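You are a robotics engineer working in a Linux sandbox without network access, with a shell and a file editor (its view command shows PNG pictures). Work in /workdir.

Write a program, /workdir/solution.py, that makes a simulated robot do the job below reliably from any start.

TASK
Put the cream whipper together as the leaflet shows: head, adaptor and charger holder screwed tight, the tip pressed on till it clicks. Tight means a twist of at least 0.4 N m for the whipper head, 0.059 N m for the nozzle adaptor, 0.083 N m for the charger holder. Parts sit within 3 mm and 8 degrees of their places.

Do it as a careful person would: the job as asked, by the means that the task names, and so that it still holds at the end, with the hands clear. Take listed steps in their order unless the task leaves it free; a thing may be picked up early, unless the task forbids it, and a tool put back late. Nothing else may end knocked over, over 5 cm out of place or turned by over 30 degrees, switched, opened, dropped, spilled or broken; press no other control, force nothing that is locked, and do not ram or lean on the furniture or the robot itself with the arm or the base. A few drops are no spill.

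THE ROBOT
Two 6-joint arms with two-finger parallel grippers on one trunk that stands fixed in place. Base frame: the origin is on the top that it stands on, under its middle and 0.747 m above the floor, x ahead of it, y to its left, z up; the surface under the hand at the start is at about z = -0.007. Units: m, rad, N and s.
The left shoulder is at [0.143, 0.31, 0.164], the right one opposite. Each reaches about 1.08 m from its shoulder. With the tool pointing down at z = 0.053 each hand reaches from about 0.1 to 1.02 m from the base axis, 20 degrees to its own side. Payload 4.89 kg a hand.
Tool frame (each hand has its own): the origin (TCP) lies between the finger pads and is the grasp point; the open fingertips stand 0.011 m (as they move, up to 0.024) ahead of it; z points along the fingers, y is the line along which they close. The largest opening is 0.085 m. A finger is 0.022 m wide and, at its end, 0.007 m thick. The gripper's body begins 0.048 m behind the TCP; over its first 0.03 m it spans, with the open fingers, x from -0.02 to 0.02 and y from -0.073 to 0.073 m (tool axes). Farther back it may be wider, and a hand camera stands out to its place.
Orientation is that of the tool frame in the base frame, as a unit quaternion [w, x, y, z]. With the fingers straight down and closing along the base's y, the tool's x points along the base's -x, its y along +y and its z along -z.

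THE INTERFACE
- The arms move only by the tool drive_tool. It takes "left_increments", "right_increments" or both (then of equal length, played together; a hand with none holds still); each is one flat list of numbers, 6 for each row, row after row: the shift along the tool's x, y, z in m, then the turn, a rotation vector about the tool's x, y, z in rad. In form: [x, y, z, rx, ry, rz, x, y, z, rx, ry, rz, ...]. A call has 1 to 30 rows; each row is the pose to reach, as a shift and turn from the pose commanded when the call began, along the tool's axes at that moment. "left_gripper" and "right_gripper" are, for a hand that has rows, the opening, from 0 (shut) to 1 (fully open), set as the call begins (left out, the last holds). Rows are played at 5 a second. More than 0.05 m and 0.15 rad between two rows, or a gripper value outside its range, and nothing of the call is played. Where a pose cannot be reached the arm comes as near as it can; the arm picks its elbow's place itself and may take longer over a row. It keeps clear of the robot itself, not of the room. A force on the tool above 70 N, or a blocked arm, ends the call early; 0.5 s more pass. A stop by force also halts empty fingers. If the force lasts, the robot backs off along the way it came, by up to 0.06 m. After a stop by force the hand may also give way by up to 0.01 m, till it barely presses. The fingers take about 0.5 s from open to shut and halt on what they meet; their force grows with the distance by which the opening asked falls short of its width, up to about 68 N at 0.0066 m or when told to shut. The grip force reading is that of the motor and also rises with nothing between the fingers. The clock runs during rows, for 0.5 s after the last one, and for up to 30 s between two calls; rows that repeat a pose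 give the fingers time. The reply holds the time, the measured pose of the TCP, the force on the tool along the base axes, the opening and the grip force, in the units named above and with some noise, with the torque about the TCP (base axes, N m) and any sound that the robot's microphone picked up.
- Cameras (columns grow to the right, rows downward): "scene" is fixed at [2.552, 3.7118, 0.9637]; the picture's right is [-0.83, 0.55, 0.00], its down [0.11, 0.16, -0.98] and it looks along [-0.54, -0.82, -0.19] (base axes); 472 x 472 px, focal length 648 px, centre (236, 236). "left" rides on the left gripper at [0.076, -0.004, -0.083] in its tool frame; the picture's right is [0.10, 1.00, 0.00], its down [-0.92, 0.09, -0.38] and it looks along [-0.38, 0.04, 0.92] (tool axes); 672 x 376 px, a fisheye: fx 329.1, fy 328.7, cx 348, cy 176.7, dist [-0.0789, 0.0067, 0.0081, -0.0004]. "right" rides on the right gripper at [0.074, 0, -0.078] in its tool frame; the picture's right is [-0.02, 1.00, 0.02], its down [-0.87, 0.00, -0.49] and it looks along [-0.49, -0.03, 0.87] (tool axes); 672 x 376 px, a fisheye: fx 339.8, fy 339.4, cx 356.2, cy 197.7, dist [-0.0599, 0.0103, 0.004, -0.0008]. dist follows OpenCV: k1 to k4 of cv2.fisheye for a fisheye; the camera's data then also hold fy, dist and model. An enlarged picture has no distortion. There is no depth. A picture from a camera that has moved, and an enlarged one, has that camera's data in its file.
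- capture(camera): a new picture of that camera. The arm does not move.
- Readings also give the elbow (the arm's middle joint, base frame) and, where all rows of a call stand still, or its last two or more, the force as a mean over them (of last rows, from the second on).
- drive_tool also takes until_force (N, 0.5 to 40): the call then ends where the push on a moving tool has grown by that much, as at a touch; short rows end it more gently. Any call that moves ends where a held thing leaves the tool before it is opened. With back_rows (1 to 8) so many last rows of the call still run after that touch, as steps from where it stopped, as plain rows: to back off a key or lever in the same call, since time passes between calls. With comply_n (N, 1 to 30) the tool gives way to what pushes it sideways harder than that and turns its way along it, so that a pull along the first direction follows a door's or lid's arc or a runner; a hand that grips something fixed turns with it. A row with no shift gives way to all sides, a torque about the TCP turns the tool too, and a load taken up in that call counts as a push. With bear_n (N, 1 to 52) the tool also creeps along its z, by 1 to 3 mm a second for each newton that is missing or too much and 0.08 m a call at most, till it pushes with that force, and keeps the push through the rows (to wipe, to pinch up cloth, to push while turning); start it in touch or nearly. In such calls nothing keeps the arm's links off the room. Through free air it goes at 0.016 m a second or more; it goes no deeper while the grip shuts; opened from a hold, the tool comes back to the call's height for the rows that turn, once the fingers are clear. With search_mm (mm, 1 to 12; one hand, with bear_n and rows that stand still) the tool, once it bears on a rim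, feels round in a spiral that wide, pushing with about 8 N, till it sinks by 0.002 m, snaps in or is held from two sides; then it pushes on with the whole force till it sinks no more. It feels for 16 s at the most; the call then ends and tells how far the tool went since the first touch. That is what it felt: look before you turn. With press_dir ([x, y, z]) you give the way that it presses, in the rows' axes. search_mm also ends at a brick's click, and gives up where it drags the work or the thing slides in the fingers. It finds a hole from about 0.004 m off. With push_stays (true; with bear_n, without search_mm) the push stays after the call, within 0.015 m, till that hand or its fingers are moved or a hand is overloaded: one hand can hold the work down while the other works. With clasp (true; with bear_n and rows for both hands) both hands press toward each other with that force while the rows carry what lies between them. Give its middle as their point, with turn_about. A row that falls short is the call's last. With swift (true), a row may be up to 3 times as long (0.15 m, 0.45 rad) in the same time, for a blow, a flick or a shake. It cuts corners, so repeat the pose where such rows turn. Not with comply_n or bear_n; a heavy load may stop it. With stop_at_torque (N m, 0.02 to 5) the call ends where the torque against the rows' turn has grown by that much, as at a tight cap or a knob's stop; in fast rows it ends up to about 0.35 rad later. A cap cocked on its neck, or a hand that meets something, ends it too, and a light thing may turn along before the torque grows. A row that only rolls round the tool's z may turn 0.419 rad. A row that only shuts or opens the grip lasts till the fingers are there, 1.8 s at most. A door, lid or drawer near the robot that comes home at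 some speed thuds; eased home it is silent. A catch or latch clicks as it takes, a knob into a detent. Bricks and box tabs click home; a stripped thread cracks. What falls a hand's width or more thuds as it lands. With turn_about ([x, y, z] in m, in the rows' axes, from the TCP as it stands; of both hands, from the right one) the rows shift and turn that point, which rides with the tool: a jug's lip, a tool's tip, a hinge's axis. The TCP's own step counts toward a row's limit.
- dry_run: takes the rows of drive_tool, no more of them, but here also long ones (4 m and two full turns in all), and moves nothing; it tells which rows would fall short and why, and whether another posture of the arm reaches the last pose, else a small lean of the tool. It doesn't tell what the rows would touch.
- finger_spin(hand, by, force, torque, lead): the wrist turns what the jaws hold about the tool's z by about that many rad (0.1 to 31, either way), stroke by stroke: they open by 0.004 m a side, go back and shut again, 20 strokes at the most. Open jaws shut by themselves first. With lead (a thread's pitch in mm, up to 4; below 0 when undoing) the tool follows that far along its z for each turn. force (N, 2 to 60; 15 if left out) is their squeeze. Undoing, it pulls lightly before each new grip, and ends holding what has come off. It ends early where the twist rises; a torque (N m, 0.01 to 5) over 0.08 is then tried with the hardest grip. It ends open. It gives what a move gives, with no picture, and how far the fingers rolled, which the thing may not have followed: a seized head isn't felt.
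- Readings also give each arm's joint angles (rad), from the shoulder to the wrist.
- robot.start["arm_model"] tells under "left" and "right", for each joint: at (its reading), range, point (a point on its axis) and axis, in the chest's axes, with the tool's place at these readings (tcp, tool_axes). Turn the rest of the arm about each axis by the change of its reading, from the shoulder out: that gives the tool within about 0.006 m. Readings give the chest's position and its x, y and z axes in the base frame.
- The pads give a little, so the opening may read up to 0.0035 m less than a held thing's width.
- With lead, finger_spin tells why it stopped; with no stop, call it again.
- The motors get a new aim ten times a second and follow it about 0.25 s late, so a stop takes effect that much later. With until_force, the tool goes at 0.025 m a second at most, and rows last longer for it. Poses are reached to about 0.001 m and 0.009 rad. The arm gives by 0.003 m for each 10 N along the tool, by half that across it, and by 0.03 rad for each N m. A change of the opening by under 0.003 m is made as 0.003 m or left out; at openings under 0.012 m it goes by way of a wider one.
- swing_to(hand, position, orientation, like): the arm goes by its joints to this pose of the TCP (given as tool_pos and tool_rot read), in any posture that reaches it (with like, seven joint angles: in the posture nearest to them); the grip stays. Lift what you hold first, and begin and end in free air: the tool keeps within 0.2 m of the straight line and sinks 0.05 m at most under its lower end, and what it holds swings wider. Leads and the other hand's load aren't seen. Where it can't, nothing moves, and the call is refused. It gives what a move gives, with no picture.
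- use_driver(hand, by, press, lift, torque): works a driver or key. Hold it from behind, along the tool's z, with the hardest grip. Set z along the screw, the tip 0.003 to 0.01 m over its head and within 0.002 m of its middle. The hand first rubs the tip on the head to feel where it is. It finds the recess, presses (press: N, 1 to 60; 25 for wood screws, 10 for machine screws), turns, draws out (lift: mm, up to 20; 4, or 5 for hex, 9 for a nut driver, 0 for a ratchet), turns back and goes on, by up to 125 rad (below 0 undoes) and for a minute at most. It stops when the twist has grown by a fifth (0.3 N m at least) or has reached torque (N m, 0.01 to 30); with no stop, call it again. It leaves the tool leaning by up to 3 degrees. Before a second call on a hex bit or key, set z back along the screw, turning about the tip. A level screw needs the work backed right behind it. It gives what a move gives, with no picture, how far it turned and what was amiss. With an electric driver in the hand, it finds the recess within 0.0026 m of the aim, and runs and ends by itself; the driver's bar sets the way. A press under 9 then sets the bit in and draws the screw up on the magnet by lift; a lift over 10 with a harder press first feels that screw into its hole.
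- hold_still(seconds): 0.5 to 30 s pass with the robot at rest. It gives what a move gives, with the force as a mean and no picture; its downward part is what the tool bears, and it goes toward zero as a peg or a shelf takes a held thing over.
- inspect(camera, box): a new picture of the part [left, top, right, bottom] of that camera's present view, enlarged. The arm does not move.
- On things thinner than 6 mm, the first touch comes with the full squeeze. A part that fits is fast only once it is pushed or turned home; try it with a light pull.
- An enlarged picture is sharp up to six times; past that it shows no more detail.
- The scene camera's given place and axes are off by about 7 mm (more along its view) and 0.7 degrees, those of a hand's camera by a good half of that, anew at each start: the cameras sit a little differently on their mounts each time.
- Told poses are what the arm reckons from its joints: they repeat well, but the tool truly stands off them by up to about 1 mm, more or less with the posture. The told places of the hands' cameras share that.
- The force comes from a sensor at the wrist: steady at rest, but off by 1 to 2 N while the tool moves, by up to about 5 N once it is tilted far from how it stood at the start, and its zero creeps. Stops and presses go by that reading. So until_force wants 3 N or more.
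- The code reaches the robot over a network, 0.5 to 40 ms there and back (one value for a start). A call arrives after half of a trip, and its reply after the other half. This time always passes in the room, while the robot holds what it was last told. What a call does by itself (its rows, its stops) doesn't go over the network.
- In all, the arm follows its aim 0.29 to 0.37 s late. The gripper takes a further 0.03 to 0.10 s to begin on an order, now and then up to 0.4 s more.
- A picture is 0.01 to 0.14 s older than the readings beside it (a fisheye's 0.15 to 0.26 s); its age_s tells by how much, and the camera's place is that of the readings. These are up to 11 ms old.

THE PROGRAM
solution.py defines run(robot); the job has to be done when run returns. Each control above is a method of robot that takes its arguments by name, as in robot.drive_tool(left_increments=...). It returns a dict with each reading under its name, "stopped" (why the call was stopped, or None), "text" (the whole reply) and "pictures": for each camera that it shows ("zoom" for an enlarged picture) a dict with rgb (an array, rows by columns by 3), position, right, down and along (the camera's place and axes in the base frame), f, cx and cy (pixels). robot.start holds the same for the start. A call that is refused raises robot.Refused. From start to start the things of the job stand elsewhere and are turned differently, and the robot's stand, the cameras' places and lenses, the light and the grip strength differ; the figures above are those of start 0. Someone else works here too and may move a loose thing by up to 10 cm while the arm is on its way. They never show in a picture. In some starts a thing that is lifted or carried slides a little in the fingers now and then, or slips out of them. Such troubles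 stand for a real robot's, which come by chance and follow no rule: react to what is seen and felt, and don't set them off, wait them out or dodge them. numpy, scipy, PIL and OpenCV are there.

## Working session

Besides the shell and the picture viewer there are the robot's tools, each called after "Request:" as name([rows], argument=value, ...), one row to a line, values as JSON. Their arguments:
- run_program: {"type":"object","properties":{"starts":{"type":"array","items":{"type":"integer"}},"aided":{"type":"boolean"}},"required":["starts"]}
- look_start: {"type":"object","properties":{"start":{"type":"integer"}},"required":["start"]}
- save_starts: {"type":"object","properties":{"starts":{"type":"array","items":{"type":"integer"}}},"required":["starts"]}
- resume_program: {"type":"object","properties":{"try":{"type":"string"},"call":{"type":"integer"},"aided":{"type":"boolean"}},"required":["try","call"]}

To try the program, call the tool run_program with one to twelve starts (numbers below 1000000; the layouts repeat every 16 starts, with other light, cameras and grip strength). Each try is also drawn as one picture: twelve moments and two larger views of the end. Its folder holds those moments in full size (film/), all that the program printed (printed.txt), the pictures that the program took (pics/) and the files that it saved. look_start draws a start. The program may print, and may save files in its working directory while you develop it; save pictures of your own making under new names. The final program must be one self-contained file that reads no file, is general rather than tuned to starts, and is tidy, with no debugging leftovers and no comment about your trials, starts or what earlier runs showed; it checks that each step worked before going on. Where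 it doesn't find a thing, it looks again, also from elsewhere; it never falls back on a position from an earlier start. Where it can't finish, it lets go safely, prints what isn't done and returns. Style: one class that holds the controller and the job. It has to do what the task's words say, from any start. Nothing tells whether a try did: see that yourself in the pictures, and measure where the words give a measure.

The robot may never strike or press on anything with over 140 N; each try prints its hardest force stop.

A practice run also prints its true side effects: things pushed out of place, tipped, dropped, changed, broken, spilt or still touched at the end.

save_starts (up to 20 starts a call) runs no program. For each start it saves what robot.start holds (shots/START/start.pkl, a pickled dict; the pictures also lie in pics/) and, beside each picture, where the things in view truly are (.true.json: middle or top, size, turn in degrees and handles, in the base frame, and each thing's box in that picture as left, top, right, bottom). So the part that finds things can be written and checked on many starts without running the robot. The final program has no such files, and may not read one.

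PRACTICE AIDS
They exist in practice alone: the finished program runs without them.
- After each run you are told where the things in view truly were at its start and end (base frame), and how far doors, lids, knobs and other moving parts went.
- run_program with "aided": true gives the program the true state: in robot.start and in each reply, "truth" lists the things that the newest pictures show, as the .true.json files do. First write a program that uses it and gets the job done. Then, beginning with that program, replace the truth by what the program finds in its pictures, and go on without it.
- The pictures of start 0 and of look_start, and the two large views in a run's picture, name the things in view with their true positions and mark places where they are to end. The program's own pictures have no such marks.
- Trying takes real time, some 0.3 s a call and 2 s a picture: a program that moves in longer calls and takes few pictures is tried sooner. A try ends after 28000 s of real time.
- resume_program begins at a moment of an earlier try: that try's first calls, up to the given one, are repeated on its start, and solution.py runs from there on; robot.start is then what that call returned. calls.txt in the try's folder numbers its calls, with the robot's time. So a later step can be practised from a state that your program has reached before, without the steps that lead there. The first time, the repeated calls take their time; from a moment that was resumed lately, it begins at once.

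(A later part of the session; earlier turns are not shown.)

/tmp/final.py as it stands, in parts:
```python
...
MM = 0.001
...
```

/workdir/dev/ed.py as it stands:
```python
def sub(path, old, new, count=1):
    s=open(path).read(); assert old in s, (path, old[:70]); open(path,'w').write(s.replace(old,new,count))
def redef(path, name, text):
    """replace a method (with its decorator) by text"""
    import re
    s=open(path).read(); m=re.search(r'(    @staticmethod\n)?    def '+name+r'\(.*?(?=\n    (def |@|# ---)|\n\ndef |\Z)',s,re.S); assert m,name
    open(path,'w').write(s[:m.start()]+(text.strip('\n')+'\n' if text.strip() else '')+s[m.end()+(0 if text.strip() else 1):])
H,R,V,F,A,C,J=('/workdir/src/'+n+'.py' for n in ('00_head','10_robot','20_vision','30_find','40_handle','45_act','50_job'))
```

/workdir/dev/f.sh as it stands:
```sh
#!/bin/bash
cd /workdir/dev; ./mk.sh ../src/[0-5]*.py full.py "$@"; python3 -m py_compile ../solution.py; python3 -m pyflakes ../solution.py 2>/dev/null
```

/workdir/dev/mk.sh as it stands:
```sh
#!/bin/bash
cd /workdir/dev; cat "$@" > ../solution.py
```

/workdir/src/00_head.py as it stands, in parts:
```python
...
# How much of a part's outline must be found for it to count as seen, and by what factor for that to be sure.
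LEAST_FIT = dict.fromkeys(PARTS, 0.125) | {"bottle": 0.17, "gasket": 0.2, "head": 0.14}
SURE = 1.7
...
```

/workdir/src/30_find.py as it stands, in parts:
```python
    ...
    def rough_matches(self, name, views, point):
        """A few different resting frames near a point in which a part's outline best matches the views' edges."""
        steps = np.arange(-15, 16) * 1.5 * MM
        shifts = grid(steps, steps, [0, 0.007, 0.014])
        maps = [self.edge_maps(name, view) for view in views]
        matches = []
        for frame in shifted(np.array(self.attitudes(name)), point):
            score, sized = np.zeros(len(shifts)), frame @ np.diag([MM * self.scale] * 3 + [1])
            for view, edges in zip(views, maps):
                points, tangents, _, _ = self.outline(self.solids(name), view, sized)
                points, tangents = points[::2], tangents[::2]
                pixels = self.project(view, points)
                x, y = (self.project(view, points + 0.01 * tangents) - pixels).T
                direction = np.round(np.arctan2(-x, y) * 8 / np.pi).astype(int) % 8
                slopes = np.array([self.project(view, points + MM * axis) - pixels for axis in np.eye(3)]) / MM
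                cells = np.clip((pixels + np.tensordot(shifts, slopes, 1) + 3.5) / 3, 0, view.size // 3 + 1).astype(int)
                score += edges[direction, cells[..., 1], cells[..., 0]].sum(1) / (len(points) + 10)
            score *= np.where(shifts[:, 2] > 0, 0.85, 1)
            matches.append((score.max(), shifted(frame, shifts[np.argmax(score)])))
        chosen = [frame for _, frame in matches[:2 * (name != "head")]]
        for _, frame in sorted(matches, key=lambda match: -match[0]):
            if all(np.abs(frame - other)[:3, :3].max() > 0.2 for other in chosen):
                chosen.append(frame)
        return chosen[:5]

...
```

```bash
cd /workdir/dev; python3 - <<'E'
exec(open('ed.py').read())
sub(F,"steps = np.arange(-15, 16) * 1.5 * MM","steps = np.arange(-15, 16) * (3 if name == \"bottle\" else 1.5) * MM")
sub(H,'{"bottle": 0.17, "gasket": 0.2, "head": 0.14}','{"bottle": 0.2, "gasket": 0.2, "head": 0.14}')
E
sed -n '/DUMPED/,$p' ../runs/102_start227/log.txt | cut -c1-235 | head -50
```

```text
#270 DUMPED head [0. 0. 1.] (424.2 -278.9 -1.1) ERR (-1.2 -0.3 -0.1) yaw -0 tilt 0
#270 ===== dump head True sim 501s real 674s
#270 TAKE right head lean -0 to axis 0
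#274 sight right head [0.4] (0.2 -0.3 0.0) ERR (-1.0 -0.6 -0.1) yaw 0 tilt 0
#277    . R {'until_force': 6} [] (424.6 -279.1 24.7) F [0.1, 0.1, 0.5] M [0.01, 0.02, 0.0] w 0.0663
#278    . R {'right_gripper': 0.0} [] (424.7 -279.1 24.9) F [-0.1, 0.1, 0.7] M [-0.03, -0.01, 0.0] w 0.0548
#281 grip head [0.53, 0.53] (0.7 -0.0 -0.2) 0.4deg ERR (-1.0 0.2 0.2) yaw -0 tilt 0
#284    . R {} ['heard: thud'] (449.5 -279.1 138.9) F [1.5, 2.2, 5.9] M [-0.28, -0.75, 0.36] w 0.0851
#309 examine head (511.5 -332.2 -1.2) x31 [0.33, 0.25, 0.25, 0.19, 0.25, 0.47] ERR (9.8 -6.6 6.6) tilt 177/177 
#309 DUMPED head [-0.05 -0.01 -1.  ] (511.4 -329.2 37.8) ERR (9.8 -6.6 6.6) tilt 177/177
#309 ===== dump head True sim 575s real 802s
#309 RELOCATE head
#309 TAKE right head lean -31 to axis 150
#313 sight right head [0.28] (0.5 0.1 0.0) ERR (10.3 -6.5 6.6) tilt 177/177
#316    . R {'until_force': 6} ['stopped in row 12 (right hand): the force on the tool changed by as much as was asked'] (506.9 -326.5 42.9) F [0.3, 1.0, 0.7] M [-0.18, 0.02, -0.02] w 0.0663
#316 !! SETBACK RuntimeError('the fingers met something above the head') take<relocate<bring<add<persist
#325 examine head (512.3 -328.5 -1.2) x29 [0.33, 0.26, 0.24, 0.24, 0.24, 0.44] ERR (9.9 -6.7 6.7) tilt 178/177 
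#325 RELOCATE head
#325 TAKE right head lean -31 to axis 150
#330 sight right head [0.26] (0.2 -0.1 0.0) ERR (10.1 -6.8 6.7) tilt 178/177
#333    . R {'until_force': 6} ['stopped in row 12 (right hand): the force on the tool changed by as much as was asked'] (506.6 -326.0 42.1) F [0.6, 1.3, 0.9] M [-0.19, 0.08, -0.06] w 0.0663
#333 !! SETBACK RuntimeError('the fingers met something above the head') take<relocate<bring<add<persist
#342 examine head (512.1 -328.8 -1.2) x30 [0.32, 0.25, 0.24, 0.23, 0.23, 0.46] ERR (9.9 -6.6 6.8) tilt 176/177 
#342 RELOCATE head
#342 TAKE right head lean -33 to axis 150
#347 sight right head [0.21] (0.9 0.1 0.0) ERR (10.8 -6.4 6.8) tilt 176/177
#350    . R {'until_force': 6} ['stopped in row 12 (right hand): the force on the tool changed by as much as was asked'] (507.3 -325.1 42.5) F [0.7, 0.9, 0.8] M [-0.13, 0.09, -0.06] w 0.0663
#350 !! SETBACK RuntimeError('the fingers met something above the head') take<relocate<bring<add<persist
#366 examine head (512.8 -328.4 -1.2) x26 [0.42, 0.31, 0.32, 0.21, 0.31, 0.47] ERR (9.9 -6.6 7.1) tilt 180/177 
#366 SITE True left ('(345.1 137.4 -1.2)', '(345.1 137.4 -1.1)', array([ 0.8 ,  0.37,  2.68,  1.47, -2.16, -0.  ])) 2s
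#366 RELOCATE head
#366 TAKE left head lean -15 to axis 165
#373 sight left head [0.24] (-0.5 0.8 0.0) ERR (9.4 -5.8 7.1) tilt 180/177
#376    . L {'until_force': 6} [] (508.8 -326.8 39.8) F [0.2, -0.5, 0.4] M [0.07, 0.03, 0.01] w 0.066
#377    . L {'left_gripper': 0.0} [] (508.8 -326.8 40.0) F [-0.1, -0.4, 0.3] M [0.05, -0.01, 0.0] w 0.0551
#380 grip head [0.25, 0.28] (-0.4 -0.3 0.9) 1.7deg ERR (9.1 -5.1 6.2) tilt 179/178
#383 grip head [0.39, 0.42] (-0.5 -0.4 -0.8) 1.9deg ERR (8.6 -3.1 9.7) tilt 162/162
#385    . L {'until_force': 4} ['stopped in row 8 (left hand): the force on the tool changed by as much as was asked'] (478.3 -276.7 39.2) F [0.6, -0.3, 1.1] M [0.01, 0.11, 0.0] w 0.0551
#394 examine head (485.2 -279.9 -1.2) x27 [0.25, 0.32, 0.25, 0.25, 0.25, 0.43] ERR (10.7 -4.1 6.7) tilt 176/177 
#394 RELOCATE head
#394 TAKE right head lean 18 to axis 165
#401 sight right head [0.51] (-0.3 -1.2 0.0) ERR (10.3 -5.3 6.7) tilt 176/177
#404    . R {'until_force': 6} [] (490.3 -283.9 34.6) F [0.2, 0.3, 0.4] M [-0.04, 0.05, 0.01] w 0.0663
#405    . R {'right_gripper': 0.0} [] (490.2 -283.9 34.7) F [0.1, 0.4, 0.4] M [-0.05, 0.02, 0.02] w 0.0548
#408 grip head [0.6, 0.6] (0.0 0.1 0.9) 2.2deg ERR (10.8 -4.6 5.2) tilt 177/177
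#411 grip head [0.56, 0.56] (0.1 0.0 0.1) 0.7deg ERR (8.1 -4.2 7.9) tilt 165/163
#413    . R {'until_force': 4} ['stopped in row 8 (right hand): the force on the tool changed by as much as was asked'] (480.1 -278.0 34.7) F [0.7, 0.9, 0.5] M [-0.09, 0.12, -0.05] w 0.0548
#425 examine head (485.5 -280.1 -1.2) x28 [0.31, 0.21, 0.23, 0.23, 0.23, 0.41] ERR (9.8 -4.8 6.6) tilt 177/177 
#425 RELOCATE head
#425 TAKE left head lean -3 to axis 180
```

```bash
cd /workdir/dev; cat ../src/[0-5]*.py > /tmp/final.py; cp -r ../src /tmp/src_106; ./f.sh
```

```text
(no output)
```

Request:
run_program(starts=[235,236,237,238,239,240,241,242,243,244,245,246])

```text
start 235: the program ran to its end; ended at 54 s after 42 calls; force stops 0; side effects: none; picture: runs/106_start235/film.png
truly, at the start (base frame, m): whipper bottle middle [0.381, -0.519, 0.063], turned 163.0 degrees; head gasket middle [0.138, -0.193, 0.004], turned 2.0 degrees; valve piston middle [0.244, -0.372, 0.01], turned 175.0 degrees; gas charger middle [0.259, -0.31, 0.031], turned 62.0 degrees; whipper head middle [0.33, -0.274, 0.02], turned -19.0 degrees; nozzle adaptor middle [0.597, -0.329, 0.009], turned 172.0 degrees; charger holder middle [0.28, -0.144, 0.012], turned 22.0 degrees; piping tip middle [0.52, -0.273, 0.007], turned -26.0 degrees; leaflet middle [0.532, -0.011, 0.125], turned -52.0 degrees; grey drying board middle [0.512, -0.402, 0.007], turned -24.0 degrees
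truly, at the end (base frame, m): whipper bottle middle [0.381, -0.519, 0.063], turned 163.0 degrees; head gasket middle [0.138, -0.193, 0.004], turned 2.0 degrees; valve piston middle [0.244, -0.372, 0.01], turned 175.0 degrees; gas charger middle [0.259, -0.31, 0.031], turned 62.0 degrees; whipper head middle [0.33, -0.274, 0.02], turned -19.0 degrees; nozzle adaptor middle [0.597, -0.329, 0.009], turned 172.0 degrees; charger holder middle [0.28, -0.144, 0.012], turned 22.0 degrees; piping tip middle [0.52, -0.273, 0.007], turned -26.0 degrees; leaflet middle [0.532, -0.011, 0.125], turned -52.0 degrees
Traceback (most recent call last):
  File "solution.py", line 2124, in persist
    step(*arguments)
    ~~~~^^^^^^^^^^^^
  File "solution.py", line 2044, in survey
    self.find_wall(views, self.find_leaflet(views))
                          ~~~~~~~~~~~~~~~~~^^^^^^^
  File "solution.py", line 981, in find_leaflet
    covered = column - 65 + np.nonzero(turned[row + 6, column - 65:column + 66] < 0.3)[0]
                                       ~~~~~~^^^^^^^^^^^^^^^^^^^^^^^^^^^^^^^^^^
IndexError: index 200 is out of bounds for axis 0 with size 200

start 236: the program ran to its end; ended at 1545 s after 810 calls; force stops 0; side effects: none; picture: runs/106_start236/film.png
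truly, at the start (base frame, m): whipper bottle middle [0.195, -0.038, 0.054], turned 43.0 degrees; head gasket middle [0.066, -0.265, -0.004], turned -152.0 degrees; valve piston middle [0.294, -0.141, 0.003], turned -95.0 degrees; gas charger middle [0.135, -0.296, 0.0], turned 152.0 degrees; whipper head middle [0.231, -0.122, 0.012], turned 124.0 degrees; nozzle adaptor middle [0.372, -0.181, 0.001], turned -72.0 degrees; charger holder middle [0.195, -0.212, 0.004], turned -73.0 degrees; piping tip middle [0.334, -0.202, 0.0], turned 141.0 degrees; leaflet middle [0.473, 0.029, 0.117], turned -32.0 degrees; grey drying board middle [0.407, -0.31, -0.001], turned -57.0 degrees
truly, at the end (base frame, m): whipper bottle middle [0.134, -0.104, 0.054], turned 124.0 degrees; head gasket middle [0.134, -0.104, 0.115], turned 173.0 degrees; valve piston middle [0.122, -0.094, 0.145], turned -86.0 degrees; gas charger middle [0.146, -0.114, 0.162], turned -15.0 degrees; whipper head middle [0.142, -0.095, 0.124], turned -39.0 degrees; nozzle adaptor middle [0.122, -0.094, 0.151], turned 98.0 degrees; charger holder middle [0.146, -0.114, 0.168], turned 170.0 degrees; piping tip middle [0.122, -0.094, 0.18], turned 103.0 degrees
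The whipper is put together.

start 237: the program ran to its end; ended at 1856 s after 1020 calls; force stops 0; side effects: none; picture: runs/106_start237/film.png
truly, at the start (base frame, m): whipper bottle middle [0.319, -0.37, 0.059], turned -122.0 degrees; head gasket middle [0.392, -0.142, 0.001], turned -123.0 degrees; valve piston middle [0.266, -0.394, 0.007], turned -127.0 degrees; gas charger middle [0.371, -0.28, 0.027], turned -166.0 degrees; whipper head middle [0.439, -0.257, 0.016], turned -125.0 degrees; nozzle adaptor middle [0.266, -0.248, 0.006], turned 28.0 degrees; charger holder middle [0.212, -0.151, 0.009], turned 152.0 degrees; piping tip middle [0.342, -0.524, 0.004], turned -175.0 degrees; leaflet middle [0.49, 0.02, 0.124], turned -34.0 degrees; grey drying board middle [0.515, -0.428, 0.004], turned -20.0 degrees
truly, at the end (base frame, m): whipper bottle middle [0.205, 0.036, 0.059], turned 8.0 degrees; head gasket middle [0.206, 0.036, 0.121], turned -116.0 degrees; valve piston middle [0.22, 0.029, 0.152], turned -87.0 degrees; gas charger middle [0.191, 0.042, 0.169], turned -27.0 degrees; whipper head middle [0.201, 0.025, 0.131], turned 158.0 degrees; nozzle adaptor middle [0.221, 0.03, 0.157], turned -129.0 degrees; charger holder middle [0.191, 0.042, 0.175], turned -86.0 degrees; piping tip middle [0.221, 0.03, 0.188], turned 13.0 degrees
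The whipper is put together.

start 238: the program ran to its end; ended at 1322 s after 652 calls; force stops 0; side effects: none; picture: runs/106_start238/film.png
truly, at the start (base frame, m): whipper bottle middle [0.215, -0.394, 0.06], turned 61.0 degrees; head gasket middle [0.29, -0.233, -0.003], turned 30.0 degrees; valve piston middle [0.305, -0.288, 0.004], turned 162.0 degrees; gas charger middle [0.344, -0.395, 0.001], turned -35.0 degrees; whipper head middle [0.22, -0.007, 0.014], turned -85.0 degrees; nozzle adaptor middle [0.141, -0.208, 0.002], turned -158.0 degrees; charger holder middle [0.112, -0.109, 0.005], turned 123.0 degrees; piping tip middle [0.052, -0.285, 0.0], turned 5.0 degrees; leaflet middle [0.494, -0.139, 0.12], turned -49.0 degrees; grey drying board middle [0.419, -0.336, 0.0], turned -29.0 degrees
truly, at the end (base frame, m): whipper bottle middle [0.128, 0.068, 0.06], turned 90.0 degrees; head gasket middle [0.128, 0.068, 0.126], turned 97.0 degrees; valve piston middle [0.143, 0.058, 0.159], turned 164.0 degrees; gas charger middle [0.113, 0.076, 0.178], turned 104.0 degrees; whipper head middle [0.121, 0.056, 0.136], turned 148.0 degrees; nozzle adaptor middle [0.143, 0.058, 0.165], turned 110.0 degrees; charger holder middle [0.113, 0.076, 0.184], turned -179.0 degrees; piping tip middle [0.143, 0.058, 0.197], turned 147.0 degrees
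The whipper is put together.

start 239: the program ran to its end; ended at 964 s after 520 calls; force stops 0; side effects: none; picture: runs/106_start239/film.png
truly, at the start (base frame, m): whipper bottle middle [0.252, -0.029, 0.055], turned 156.0 degrees; head gasket middle [0.366, 0.275, -0.003], turned -7.0 degrees; valve piston middle [0.381, -0.22, 0.003], turned -132.0 degrees; whipper head middle [0.346, 0.087, 0.012], turned -116.0 degrees; nozzle adaptor middle [0.401, 0.097, 0.002], turned -77.0 degrees; charger holder middle [0.469, 0.204, 0.005], turned -172.0 degrees; piping tip middle [0.357, 0.001, 0.0], turned -20.0 degrees; leaflet middle [0.645, 0.063, 0.119], turned -104.0 degrees
truly, at the end (base frame, m): whipper bottle middle [0.249, -0.028, 0.055], turned 146.0 degrees; head gasket middle [0.249, -0.027, 0.116], turned 24.0 degrees; valve piston middle [0.261, -0.039, 0.147], turned -109.0 degrees; gas charger middle [0.238, -0.017, 0.164], turned 71.0 degrees; whipper head middle [0.241, -0.036, 0.126], turned 137.0 degrees; nozzle adaptor middle [0.261, -0.039, 0.153], turned -70.0 degrees; charger holder middle [0.238, -0.017, 0.17], turned -116.0 degrees; piping tip middle [0.262, -0.039, 0.183], turned -29.0 degrees
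The whipper is put together.

start 240: the program ran to its end; ended at 1104 s after 550 calls; force stops 0; side effects: none; picture: runs/106_start240/film.png
truly, at the start (base frame, m): whipper bottle middle [0.237, 0.254, 0.055], turned 110.0 degrees; head gasket middle [0.381, 0.367, -0.002], turned 44.0 degrees; gas charger middle [0.301, 0.168, 0.024], turned -29.0 degrees; whipper head middle [0.528, 0.337, 0.013], turned 60.0 degrees; nozzle adaptor middle [0.35, 0.117, 0.003], turned -27.0 degrees; charger holder middle [0.402, 0.275, 0.006], turned -10.0 degrees; leaflet middle [0.508, -0.038, 0.13], turned -145.0 degrees; grey drying board middle [0.143, 0.122, 0.001], turned -111.0 degrees
truly, at the end (base frame, m): whipper bottle middle [0.205, 0.07, 0.055], turned 74.0 degrees; head gasket middle [0.205, 0.07, 0.115], turned 33.0 degrees; valve piston middle [0.22, 0.073, 0.144], turned -14.0 degrees; gas charger middle [0.19, 0.068, 0.161], turned -5.0 degrees; whipper head middle [0.207, 0.059, 0.124], turned -169.0 degrees; nozzle adaptor middle [0.221, 0.073, 0.15], turned 6.0 degrees; charger holder middle [0.19, 0.067, 0.167], turned 65.0 degrees; piping tip middle [0.221, 0.073, 0.179], turned 1.0 degrees
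The whipper is put together.

start 241: the program ran to its end; ended at 2413 s after 1302 calls; force stops 0; side effects: none; picture: runs/106_start241/film.png
truly, at the start (base frame, m): whipper bottle middle [0.195, 0.161, 0.063], turned 116.0 degrees; head gasket middle [0.234, 0.067, 0.002], turned -128.0 degrees; valve piston middle [0.311, 0.137, 0.009], turned -35.0 degrees; gas charger middle [0.202, 0.001, 0.03], turned 1.0 degrees; whipper head middle [0.356, 0.236, 0.019], turned 43.0 degrees; nozzle adaptor middle [0.471, 0.062, 0.008], turned 171.0 degrees; charger holder middle [0.459, 0.142, 0.011], turned -126.0 degrees; piping tip middle [0.246, -0.069, 0.006], turned 174.0 degrees; leaflet middle [0.646, 0.035, 0.126], turned -94.0 degrees; grey drying board middle [0.357, -0.152, 0.005], turned -72.0 degrees
truly, at the end (base frame, m): whipper bottle middle [0.472, 0.209, 0.063], turned -80.0 degrees; head gasket middle [0.48, 0.209, 0.132], turned 67.0 degrees; gas charger middle [0.415, -0.316, 0.006], turned 50.0 degrees; whipper head middle [0.457, 0.213, 0.139], turned 71.0 degrees; nozzle adaptor middle [0.46, 0.193, 0.167], turned 59.0 degrees; charger holder middle [0.363, 0.092, 0.011], turned 27.0 degrees; piping tip middle [0.246, -0.069, 0.006], turned 174.0 degrees; leaflet middle [0.63, -0.084, 0.126], turned -81.0 degrees; grey drying board middle [0.357, -0.152, 0.005], turned -72.0 degrees
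TIME OUT

start 242: the program ran to its end; ended at 1285 s after 670 calls; force stops 0; side effects: none; picture: runs/106_start242/film.png
truly, at the start (base frame, m): whipper bottle middle [0.174, -0.05, 0.055], turned 169.0 degrees; head gasket middle [0.218, 0.086, -0.001], turned 171.0 degrees; valve piston middle [0.472, 0.073, 0.005], turned -18.0 degrees; gas charger middle [0.291, 0.095, 0.024], turned -32.0 degrees; whipper head middle [0.392, 0.113, 0.014], turned -67.0 degrees; nozzle adaptor middle [0.106, 0.025, 0.003], turned -166.0 degrees; charger holder middle [0.251, 0.317, 0.006], turned 2.0 degrees; piping tip middle [0.243, -0.054, 0.002], turned 50.0 degrees; leaflet middle [0.616, 0.045, 0.135], turned -85.0 degrees; grey drying board middle [0.341, -0.067, 0.001], turned -56.0 degrees
truly, at the end (base frame, m): whipper bottle middle [0.379, -0.212, 0.055], turned 133.0 degrees; valve piston middle [0.393, -0.219, 0.144], turned -26.0 degrees; gas charger middle [0.365, -0.205, 0.161], turned -19.0 degrees; whipper head middle [0.373, -0.222, 0.124], turned 153.0 degrees; nozzle adaptor middle [0.393, -0.219, 0.149], turned -171.0 degrees; charger holder middle [0.365, -0.205, 0.166], turned -137.0 degrees; piping tip middle [0.393, -0.219, 0.178], turned 25.0 degrees
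The whipper is put together.

start 243: the program ran to its end; ended at 1231 s after 638 calls; force stops 0; side effects: none; picture: runs/106_start243/film.png
truly, at the start (base frame, m): whipper bottle middle [0.232, -0.325, 0.061], turned -85.0 degrees; head gasket middle [0.225, 0.058, 0.004], turned 64.0 degrees; valve piston middle [0.59, -0.388, 0.01], turned 132.0 degrees; gas charger middle [0.372, -0.143, 0.03], turned -156.0 degrees; whipper head middle [0.141, -0.187, 0.019], turned -71.0 degrees; nozzle adaptor middle [0.327, -0.203, 0.009], turned -111.0 degrees; charger holder middle [0.236, -0.103, 0.012], turned -125.0 degrees; piping tip middle [0.315, -0.3, 0.007], turned -33.0 degrees; leaflet middle [0.584, -0.06, 0.136], turned -51.0 degrees; grey drying board middle [0.492, -0.38, 0.027], turned -53.0 degrees
truly, at the end (base frame, m): whipper bottle middle [0.344, 0.139, 0.061], turned -21.0 degrees; head gasket middle [0.345, 0.138, 0.12], turned 24.0 degrees; valve piston middle [0.344, 0.155, 0.15], turned 151.0 degrees; gas charger middle [0.344, 0.123, 0.167], turned -85.0 degrees; whipper head middle [0.356, 0.139, 0.13], turned -91.0 degrees; nozzle adaptor middle [0.344, 0.155, 0.155], turned 65.0 degrees; charger holder middle [0.344, 0.124, 0.172], turned 120.0 degrees; piping tip middle [0.344, 0.155, 0.185], turned 72.0 degrees
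The whipper is put together.

start 244: the program ran to its end; ended at 1484 s after 750 calls; force stops 0; side effects: none; picture: runs/106_start244/film.png
truly, at the start (base frame, m): whipper bottle middle [0.486, 0.048, 0.059], turned -116.0 degrees; head gasket middle [0.139, -0.089, 0.003], turned 52.0 degrees; valve piston middle [0.223, -0.036, 0.009], turned -76.0 degrees; gas charger middle [0.336, 0.076, 0.029], turned 50.0 degrees; whipper head middle [0.286, 0.154, 0.018], turned -163.0 degrees; nozzle adaptor middle [0.14, -0.265, 0.008], turned -116.0 degrees; charger holder middle [0.429, 0.273, 0.01], turned 47.0 degrees; piping tip middle [0.364, 0.136, 0.006], turned 10.0 degrees; leaflet middle [0.668, 0.091, 0.128], turned -86.0 degrees; grey drying board middle [0.286, -0.143, 0.006], turned -37.0 degrees
truly, at the end (base frame, m): whipper bottle middle [0.199, 0.041, 0.059], turned -171.0 degrees; head gasket middle [0.2, 0.041, 0.119], turned -12.0 degrees; valve piston middle [0.215, 0.043, 0.148], turned -85.0 degrees; gas charger middle [0.185, 0.039, 0.165], turned 11.0 degrees; whipper head middle [0.201, 0.029, 0.128], turned -173.0 degrees; nozzle adaptor middle [0.215, 0.043, 0.154], turned 77.0 degrees; charger holder middle [0.184, 0.039, 0.171], turned 7.0 degrees; piping tip middle [0.215, 0.043, 0.183], turned 21.0 degrees
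The whipper is put together.

start 245: the program ran to its end; ended at 1230 s after 635 calls; force stops 0; side effects: none; picture: runs/106_start245/film.png
truly, at the start (base frame, m): whipper bottle middle [0.548, -0.268, 0.059], turned -92.0 degrees; head gasket middle [0.231, -0.352, 0.0], turned 62.0 degrees; valve piston middle [0.274, -0.379, 0.007], turned 133.0 degrees; gas charger middle [0.414, -0.123, 0.027], turned -141.0 degrees; whipper head middle [0.231, -0.148, 0.016], turned 24.0 degrees; nozzle adaptor middle [0.133, -0.033, 0.006], turned 37.0 degrees; charger holder middle [0.335, -0.193, 0.008], turned -178.0 degrees; piping tip middle [0.17, -0.252, 0.004], turned 17.0 degrees; leaflet middle [0.527, 0.043, 0.132], turned -32.0 degrees; grey drying board middle [0.451, -0.396, 0.003], turned -17.0 degrees
truly, at the end (base frame, m): whipper bottle middle [0.276, -0.033, 0.059], turned -80.0 degrees; head gasket middle [0.276, -0.033, 0.121], turned 65.0 degrees; valve piston middle [0.266, -0.047, 0.152], turned 130.0 degrees; gas charger middle [0.284, -0.021, 0.169], turned -110.0 degrees; whipper head middle [0.265, -0.027, 0.131], turned 57.0 degrees; nozzle adaptor middle [0.267, -0.048, 0.157], turned -51.0 degrees; charger holder middle [0.284, -0.02, 0.175], turned 44.0 degrees; piping tip middle [0.267, -0.047, 0.188], turned -80.0 degrees
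The whipper is put together.

start 246: the program ran to its end; ended at 1864 s after 1191 calls; force stops 0; side effects: whipper bottle is still touched; whipper holder is still touched; picture: runs/106_start246/film.png
truly, at the start (base frame, m): whipper bottle middle [0.199, -0.382, 0.06], turned 19.0 degrees; head gasket middle [0.369, -0.323, 0.0], turned 32.0 degrees; valve piston middle [0.216, -0.235, 0.007], turned -161.0 degrees; gas charger middle [0.309, -0.434, 0.028], turned 39.0 degrees; whipper head middle [0.267, -0.066, 0.016], turned -20.0 degrees; nozzle adaptor middle [0.342, -0.248, 0.006], turned -34.0 degrees; charger holder middle [0.404, -0.231, 0.009], turned 143.0 degrees; piping tip middle [0.239, -0.322, 0.004], turned 95.0 degrees; leaflet middle [0.637, -0.155, 0.119], turned -65.0 degrees; grey drying board middle [0.521, -0.436, 0.003], turned -88.0 degrees
truly, at the end (base frame, m): whipper bottle middle [0.202, 0.044, 0.061], turned 67.0 degrees; head gasket middle [0.203, 0.044, 0.123], turned 33.0 degrees; valve piston middle [0.22, 0.041, 0.154], turned -138.0 degrees; gas charger middle [0.187, 0.045, 0.172], turned 148.0 degrees; whipper head middle [0.201, 0.031, 0.133], turned 173.0 degrees; nozzle adaptor middle [0.22, 0.041, 0.16], turned 94.0 degrees; charger holder middle [0.187, 0.045, 0.184], turned 19.0 degrees; piping tip middle [0.239, -0.322, 0.004], turned 95.0 degrees
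TIME OUT
```

```bash
cd /workdir; cp /tmp/final.py solution.py; for n in 236 237 238 239 240 242 243 244 245 246; do echo == $n; grep -h "SETBACK\|WORKED\|leant\|thud\|crack\|DRAG\|RING" runs/106_start$n/log.txt | cut -c1-250; done
```

```text
== 236
#117 !! SETBACK RuntimeError('the bottle has left the fingers') measure_grip<take<relocate<arrange<add<persist
#245 RING [(36, 1.0)]
#266 !! SETBACK RuntimeError('the head has left the fingers') measure_grip<take<bring<add<persist
#405 !! SETBACK RuntimeError('the piston is no longer where it was') sight<take<bring<add<persist
#657 WORKED 11 grip 36.8 [0.02, 0.29, 0.37, 0.5, 0.57, 0.01, 0.02, 0.02, 0.01, -0.04, 0.03] [0.02, 0.29, 0.37, 0.5, 0.57, 0.01, 0.02, 0.02, 0.01, -0.04, 0.03]
#703    . R {} ['heard: thud, thud', 'stopped in row 6 (right hand): the held thing left the tool'] (263.1 -211.6 165.3) F [-0.3, 0.7, 0.3] M [0.01, -0.05, 0.1] w 0.0
#703 !! SETBACK RuntimeError('the right arm did not get through') follow<travel<go<set_on<bring<add<persist
== 237
#168 !! SETBACK RuntimeError('the right arm did not get through') follow<travel<go<set_on<bring<add<persist
#230 RING [(36, 1.0)]
#250 !! SETBACK RuntimeError('the head has left the fingers') measure_grip<take<bring<add<persist
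#286 !! SETBACK RuntimeError('the head has left the fingers') measure_grip<take<relocate<bring<add<persist
#532 !! SETBACK RuntimeError('the adaptor is no longer where it was') sight<take<bring<add<persist
#667 !! SETBACK RuntimeError('the charger is no longer where it was') sight<take<bring<add<persist
#710 !! SETBACK RuntimeError('the charger has left the fingers') measure_grip<take<relocate<bring<add<persist
#807 !! SETBACK RuntimeError('the holder is no longer where it was') sight<take<bring<add<persist
#896 WORKED 12 grip 58.0 [0.04, 0.58, 0.69, 1.21, 0.02, 0.01, 0.04, 0.05, 0.03, 0.02, 0.07, 0.01] [0.04, 0.58, 0.69, 1.21, 0.02, 0.01, 0.04, 0.05, 0.03, 0.02, 0.07, 0.01]
#939 !! SETBACK RuntimeError('the tip is not between the fingers') grasp<take<bring<add<persist
== 238
#188 RING [(36, 1.0)]
#410 !! SETBACK RuntimeError('the charger is no longer where it was') sight<take<bring<add<persist
#547 WORKED 10 grip 65.0 [-0.01, 0.0, 0.01, -0.01, 0.02, -0.02, -0.01, 0.0, 0.06, 0.0] [-0.01, 0.0, 0.01, -0.01, 0.02, -0.02, -0.01, 0.0, 0.06, 0.0]
#581    . R {} ['heard: thud', 'stopped in row 6 (right hand): the held thing left the tool'] (226.0 -170.0 155.0) F [0.5, 0.6, 0.4] M [-0.04, 0.07, -0.04] w 0.0
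#581 !! SETBACK RuntimeError('the right arm did not get through') follow<travel<go<put_down<relocate<bring<add<persist
== 239
#153 RING [(36, 1.0)]
#456 WORKED 16 grip 39.1 [0.05, 0.39, 0.47, 0.48, 0.11, 0.42, 0.43, 0.42, 0.1, 0.17, 0.65, -0.01, 0.06, 0.02] [0.47, 0.48, 0.11, 0.42, 0.43, 0.42, 0.1, 0.17, 0.65, -0.01, 0.06, 0.02, 0.04, 0.02]
== 240
#180 RING [(36, 1.0)]
#480 WORKED 13 grip 38.8 [0.0, 0.24, 0.28, 0.43, 0.29, 0.25, 0.17, 0.41, 0.0, 0.03, -0.01, 0.01, 0.01] [0.0, 0.24, 0.28, 0.43, 0.29, 0.25, 0.17, 0.41, 0.0, 0.03, -0.01, 0.01, 0.01]
== 242
#188 RING [(36, 1.0)]
#357 !! SETBACK RuntimeError('the left arm did not get through') follow<travel<go<set_on<bring<add<persist
#579 WORKED 12 grip 81.7 [-0.01, 0.29, 0.45, 0.69, 0.51, 0.61, -0.01, 0.02, -0.02, 0.01, 0.03, -0.01] [-0.01, 0.29, 0.45, 0.69, 0.51, 0.61, -0.01, 0.02, -0.02, 0.01, 0.03, -0.01]
== 243
#180 RING [(36, 1.0)]
#518 WORKED 12 grip 56.1 [0.0, 0.39, 0.79, 0.72, 0.72, -0.01, 0.0, 0.04, 0.01, 0.0, 0.09, 0.01] [0.0, 0.39, 0.79, 0.72, 0.72, -0.01, 0.0, 0.04, 0.01, 0.0, 0.09, 0.01]
== 244
#169 !! SETBACK RuntimeError('the gasket is not between the fingers') grasp<take<bring<add<persist
#269 RING [(36, 1.0)]
#289 !! SETBACK RuntimeError('the right arm did not get through') follow<travel<go<set_on<bring<add<persist
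#326 !! SETBACK RuntimeError("the head can't be made out in the fingers") measure_grip<take<relocate<bring<add<persist
#683 WORKED 21 grip 68.6 [-0.01, 0.1, 0.55, 0.43, 0.38, 0.37, 0.61, 0.62, 0.6, 0.68, 0.67, 0.8, 0.61, 0.67] [0.62, 0.6, 0.68, 0.67, 0.8, 0.61, 0.67, 0.71, 0.71, -0.02, 0.06, 0.0, -0.02, 0.0]
== 245
#213 RING [(36, 1.0)]
#325 !! SETBACK RuntimeError('the piston is no longer where it was') sight<take<bring<add<persist
#573 WORKED 18 grip 89.6 [0.02, 0.38, 0.49, 0.37, 0.55, 0.56, 0.48, 0.32, -0.02, 0.28, 0.46, 0.52, 0.79, 0.0] [0.55, 0.56, 0.48, 0.32, -0.02, 0.28, 0.46, 0.52, 0.79, 0.0, 0.11, 0.01, 0.01, 0.02]
#619    . R {'bear_n': 26} ['the right forearm leant on something, up to 22 N', 'heard: snap'] (270.1 -66.9 187.7) F [-0.9, 2.6, 26.0] M [0.22, 0.14, -0.15] w 0.0164
#620    . R {} ['the right forearm leant on something, up to 19 N'] (270.1 -66.8 187.8) F [-1.8, 0.0, 1.6] M [-0.24, 0.05, -0.2] w 0.0284
#621    . R {} ['the right forearm leant on something, up to 5 N'] (270.3 -66.2 231.3) F [-1.3, -0.3, 1.1] M [-0.19, 0.03, -0.19] w 0.0284
== 246
#195 RING [(36, 1.0)]
#429 !! SETBACK RuntimeError('the charger has left the fingers') measure_grip<take<bring<add<persist
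#628 WORKED 46 grip 26.7 [0.03, 0.4, 0.35, 0.31, 0.19, 0.24, 0.26, 0.29, 0.12, 0.26, 0.27, 0.26, 0.23, 0.23] [0.2, 0.25, 0.22, 0.39, 0.23, 0.26, 0.27, 0.21, 0.39, 0.31, 0.25, 0.23, 0.16, 0.33]
#741 WORKED 46 grip 26.7 [0.04, 0.24, 0.37, 0.26, 0.2, 0.3, 0.31, 0.32, 0.21, 0.31, 0.26, 0.3, 0.25, 0.22] [0.24, 0.24, 0.36, 0.32, 0.31, 0.28, 0.2, 0.37, 0.31, 0.25, 0.22, 0.45, 0.25, 0.29]
#851 WORKED 46 grip 27.5 [0.03, 0.19, 0.4, 0.28, 0.16, 0.25, 0.27, 0.27, 0.2, 0.29, 0.33, 0.3, 0.24, 0.2] [0.22, 0.39, 0.28, 0.3, 0.27, 0.2, 0.33, 0.27, 0.25, 0.24, 0.18, 0.36, 0.27, 0.21]
#876 !! SETBACK RuntimeError('the holder is not home') fasten<add<persist
#989 WORKED 46 grip 26.4 [0.02, 0.14, 0.45, 0.29, 0.23, 0.12, 0.35, 0.34, 0.23, 0.23, 0.15, 0.32, 0.24, 0.18] [0.18, 0.33, 0.33, 0.3, 0.21, 0.33, 0.27, 0.26, 0.27, 0.27, 0.19, 0.42, 0.26, 0.25]
#1094 WORKED 46 grip 26.6 [0.03, 0.19, 0.39, 0.3, 0.24, 0.14, 0.35, 0.28, 0.26, 0.17, 0.34, 0.12, 0.13, 0.28] [0.2, 0.29, 0.24, 0.21, 0.1, 0.28, 0.25, 0.15, 0.34, 0.27, 0.2, 0.14, 0.31, 0.31]
#1191 WORKED 38 grip 26.6 [0.0, 0.19, 0.32, 0.28, 0.2, 0.13, 0.37, 0.28, 0.19, 0.27, 0.29, 0.27, 0.28, 0.19] [0.34, 0.28, 0.19, 0.19, 0.24, 0.18, 0.36, 0.24, 0.2, 0.22, 0.12, 0.33, 0.28, 0.24]
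```

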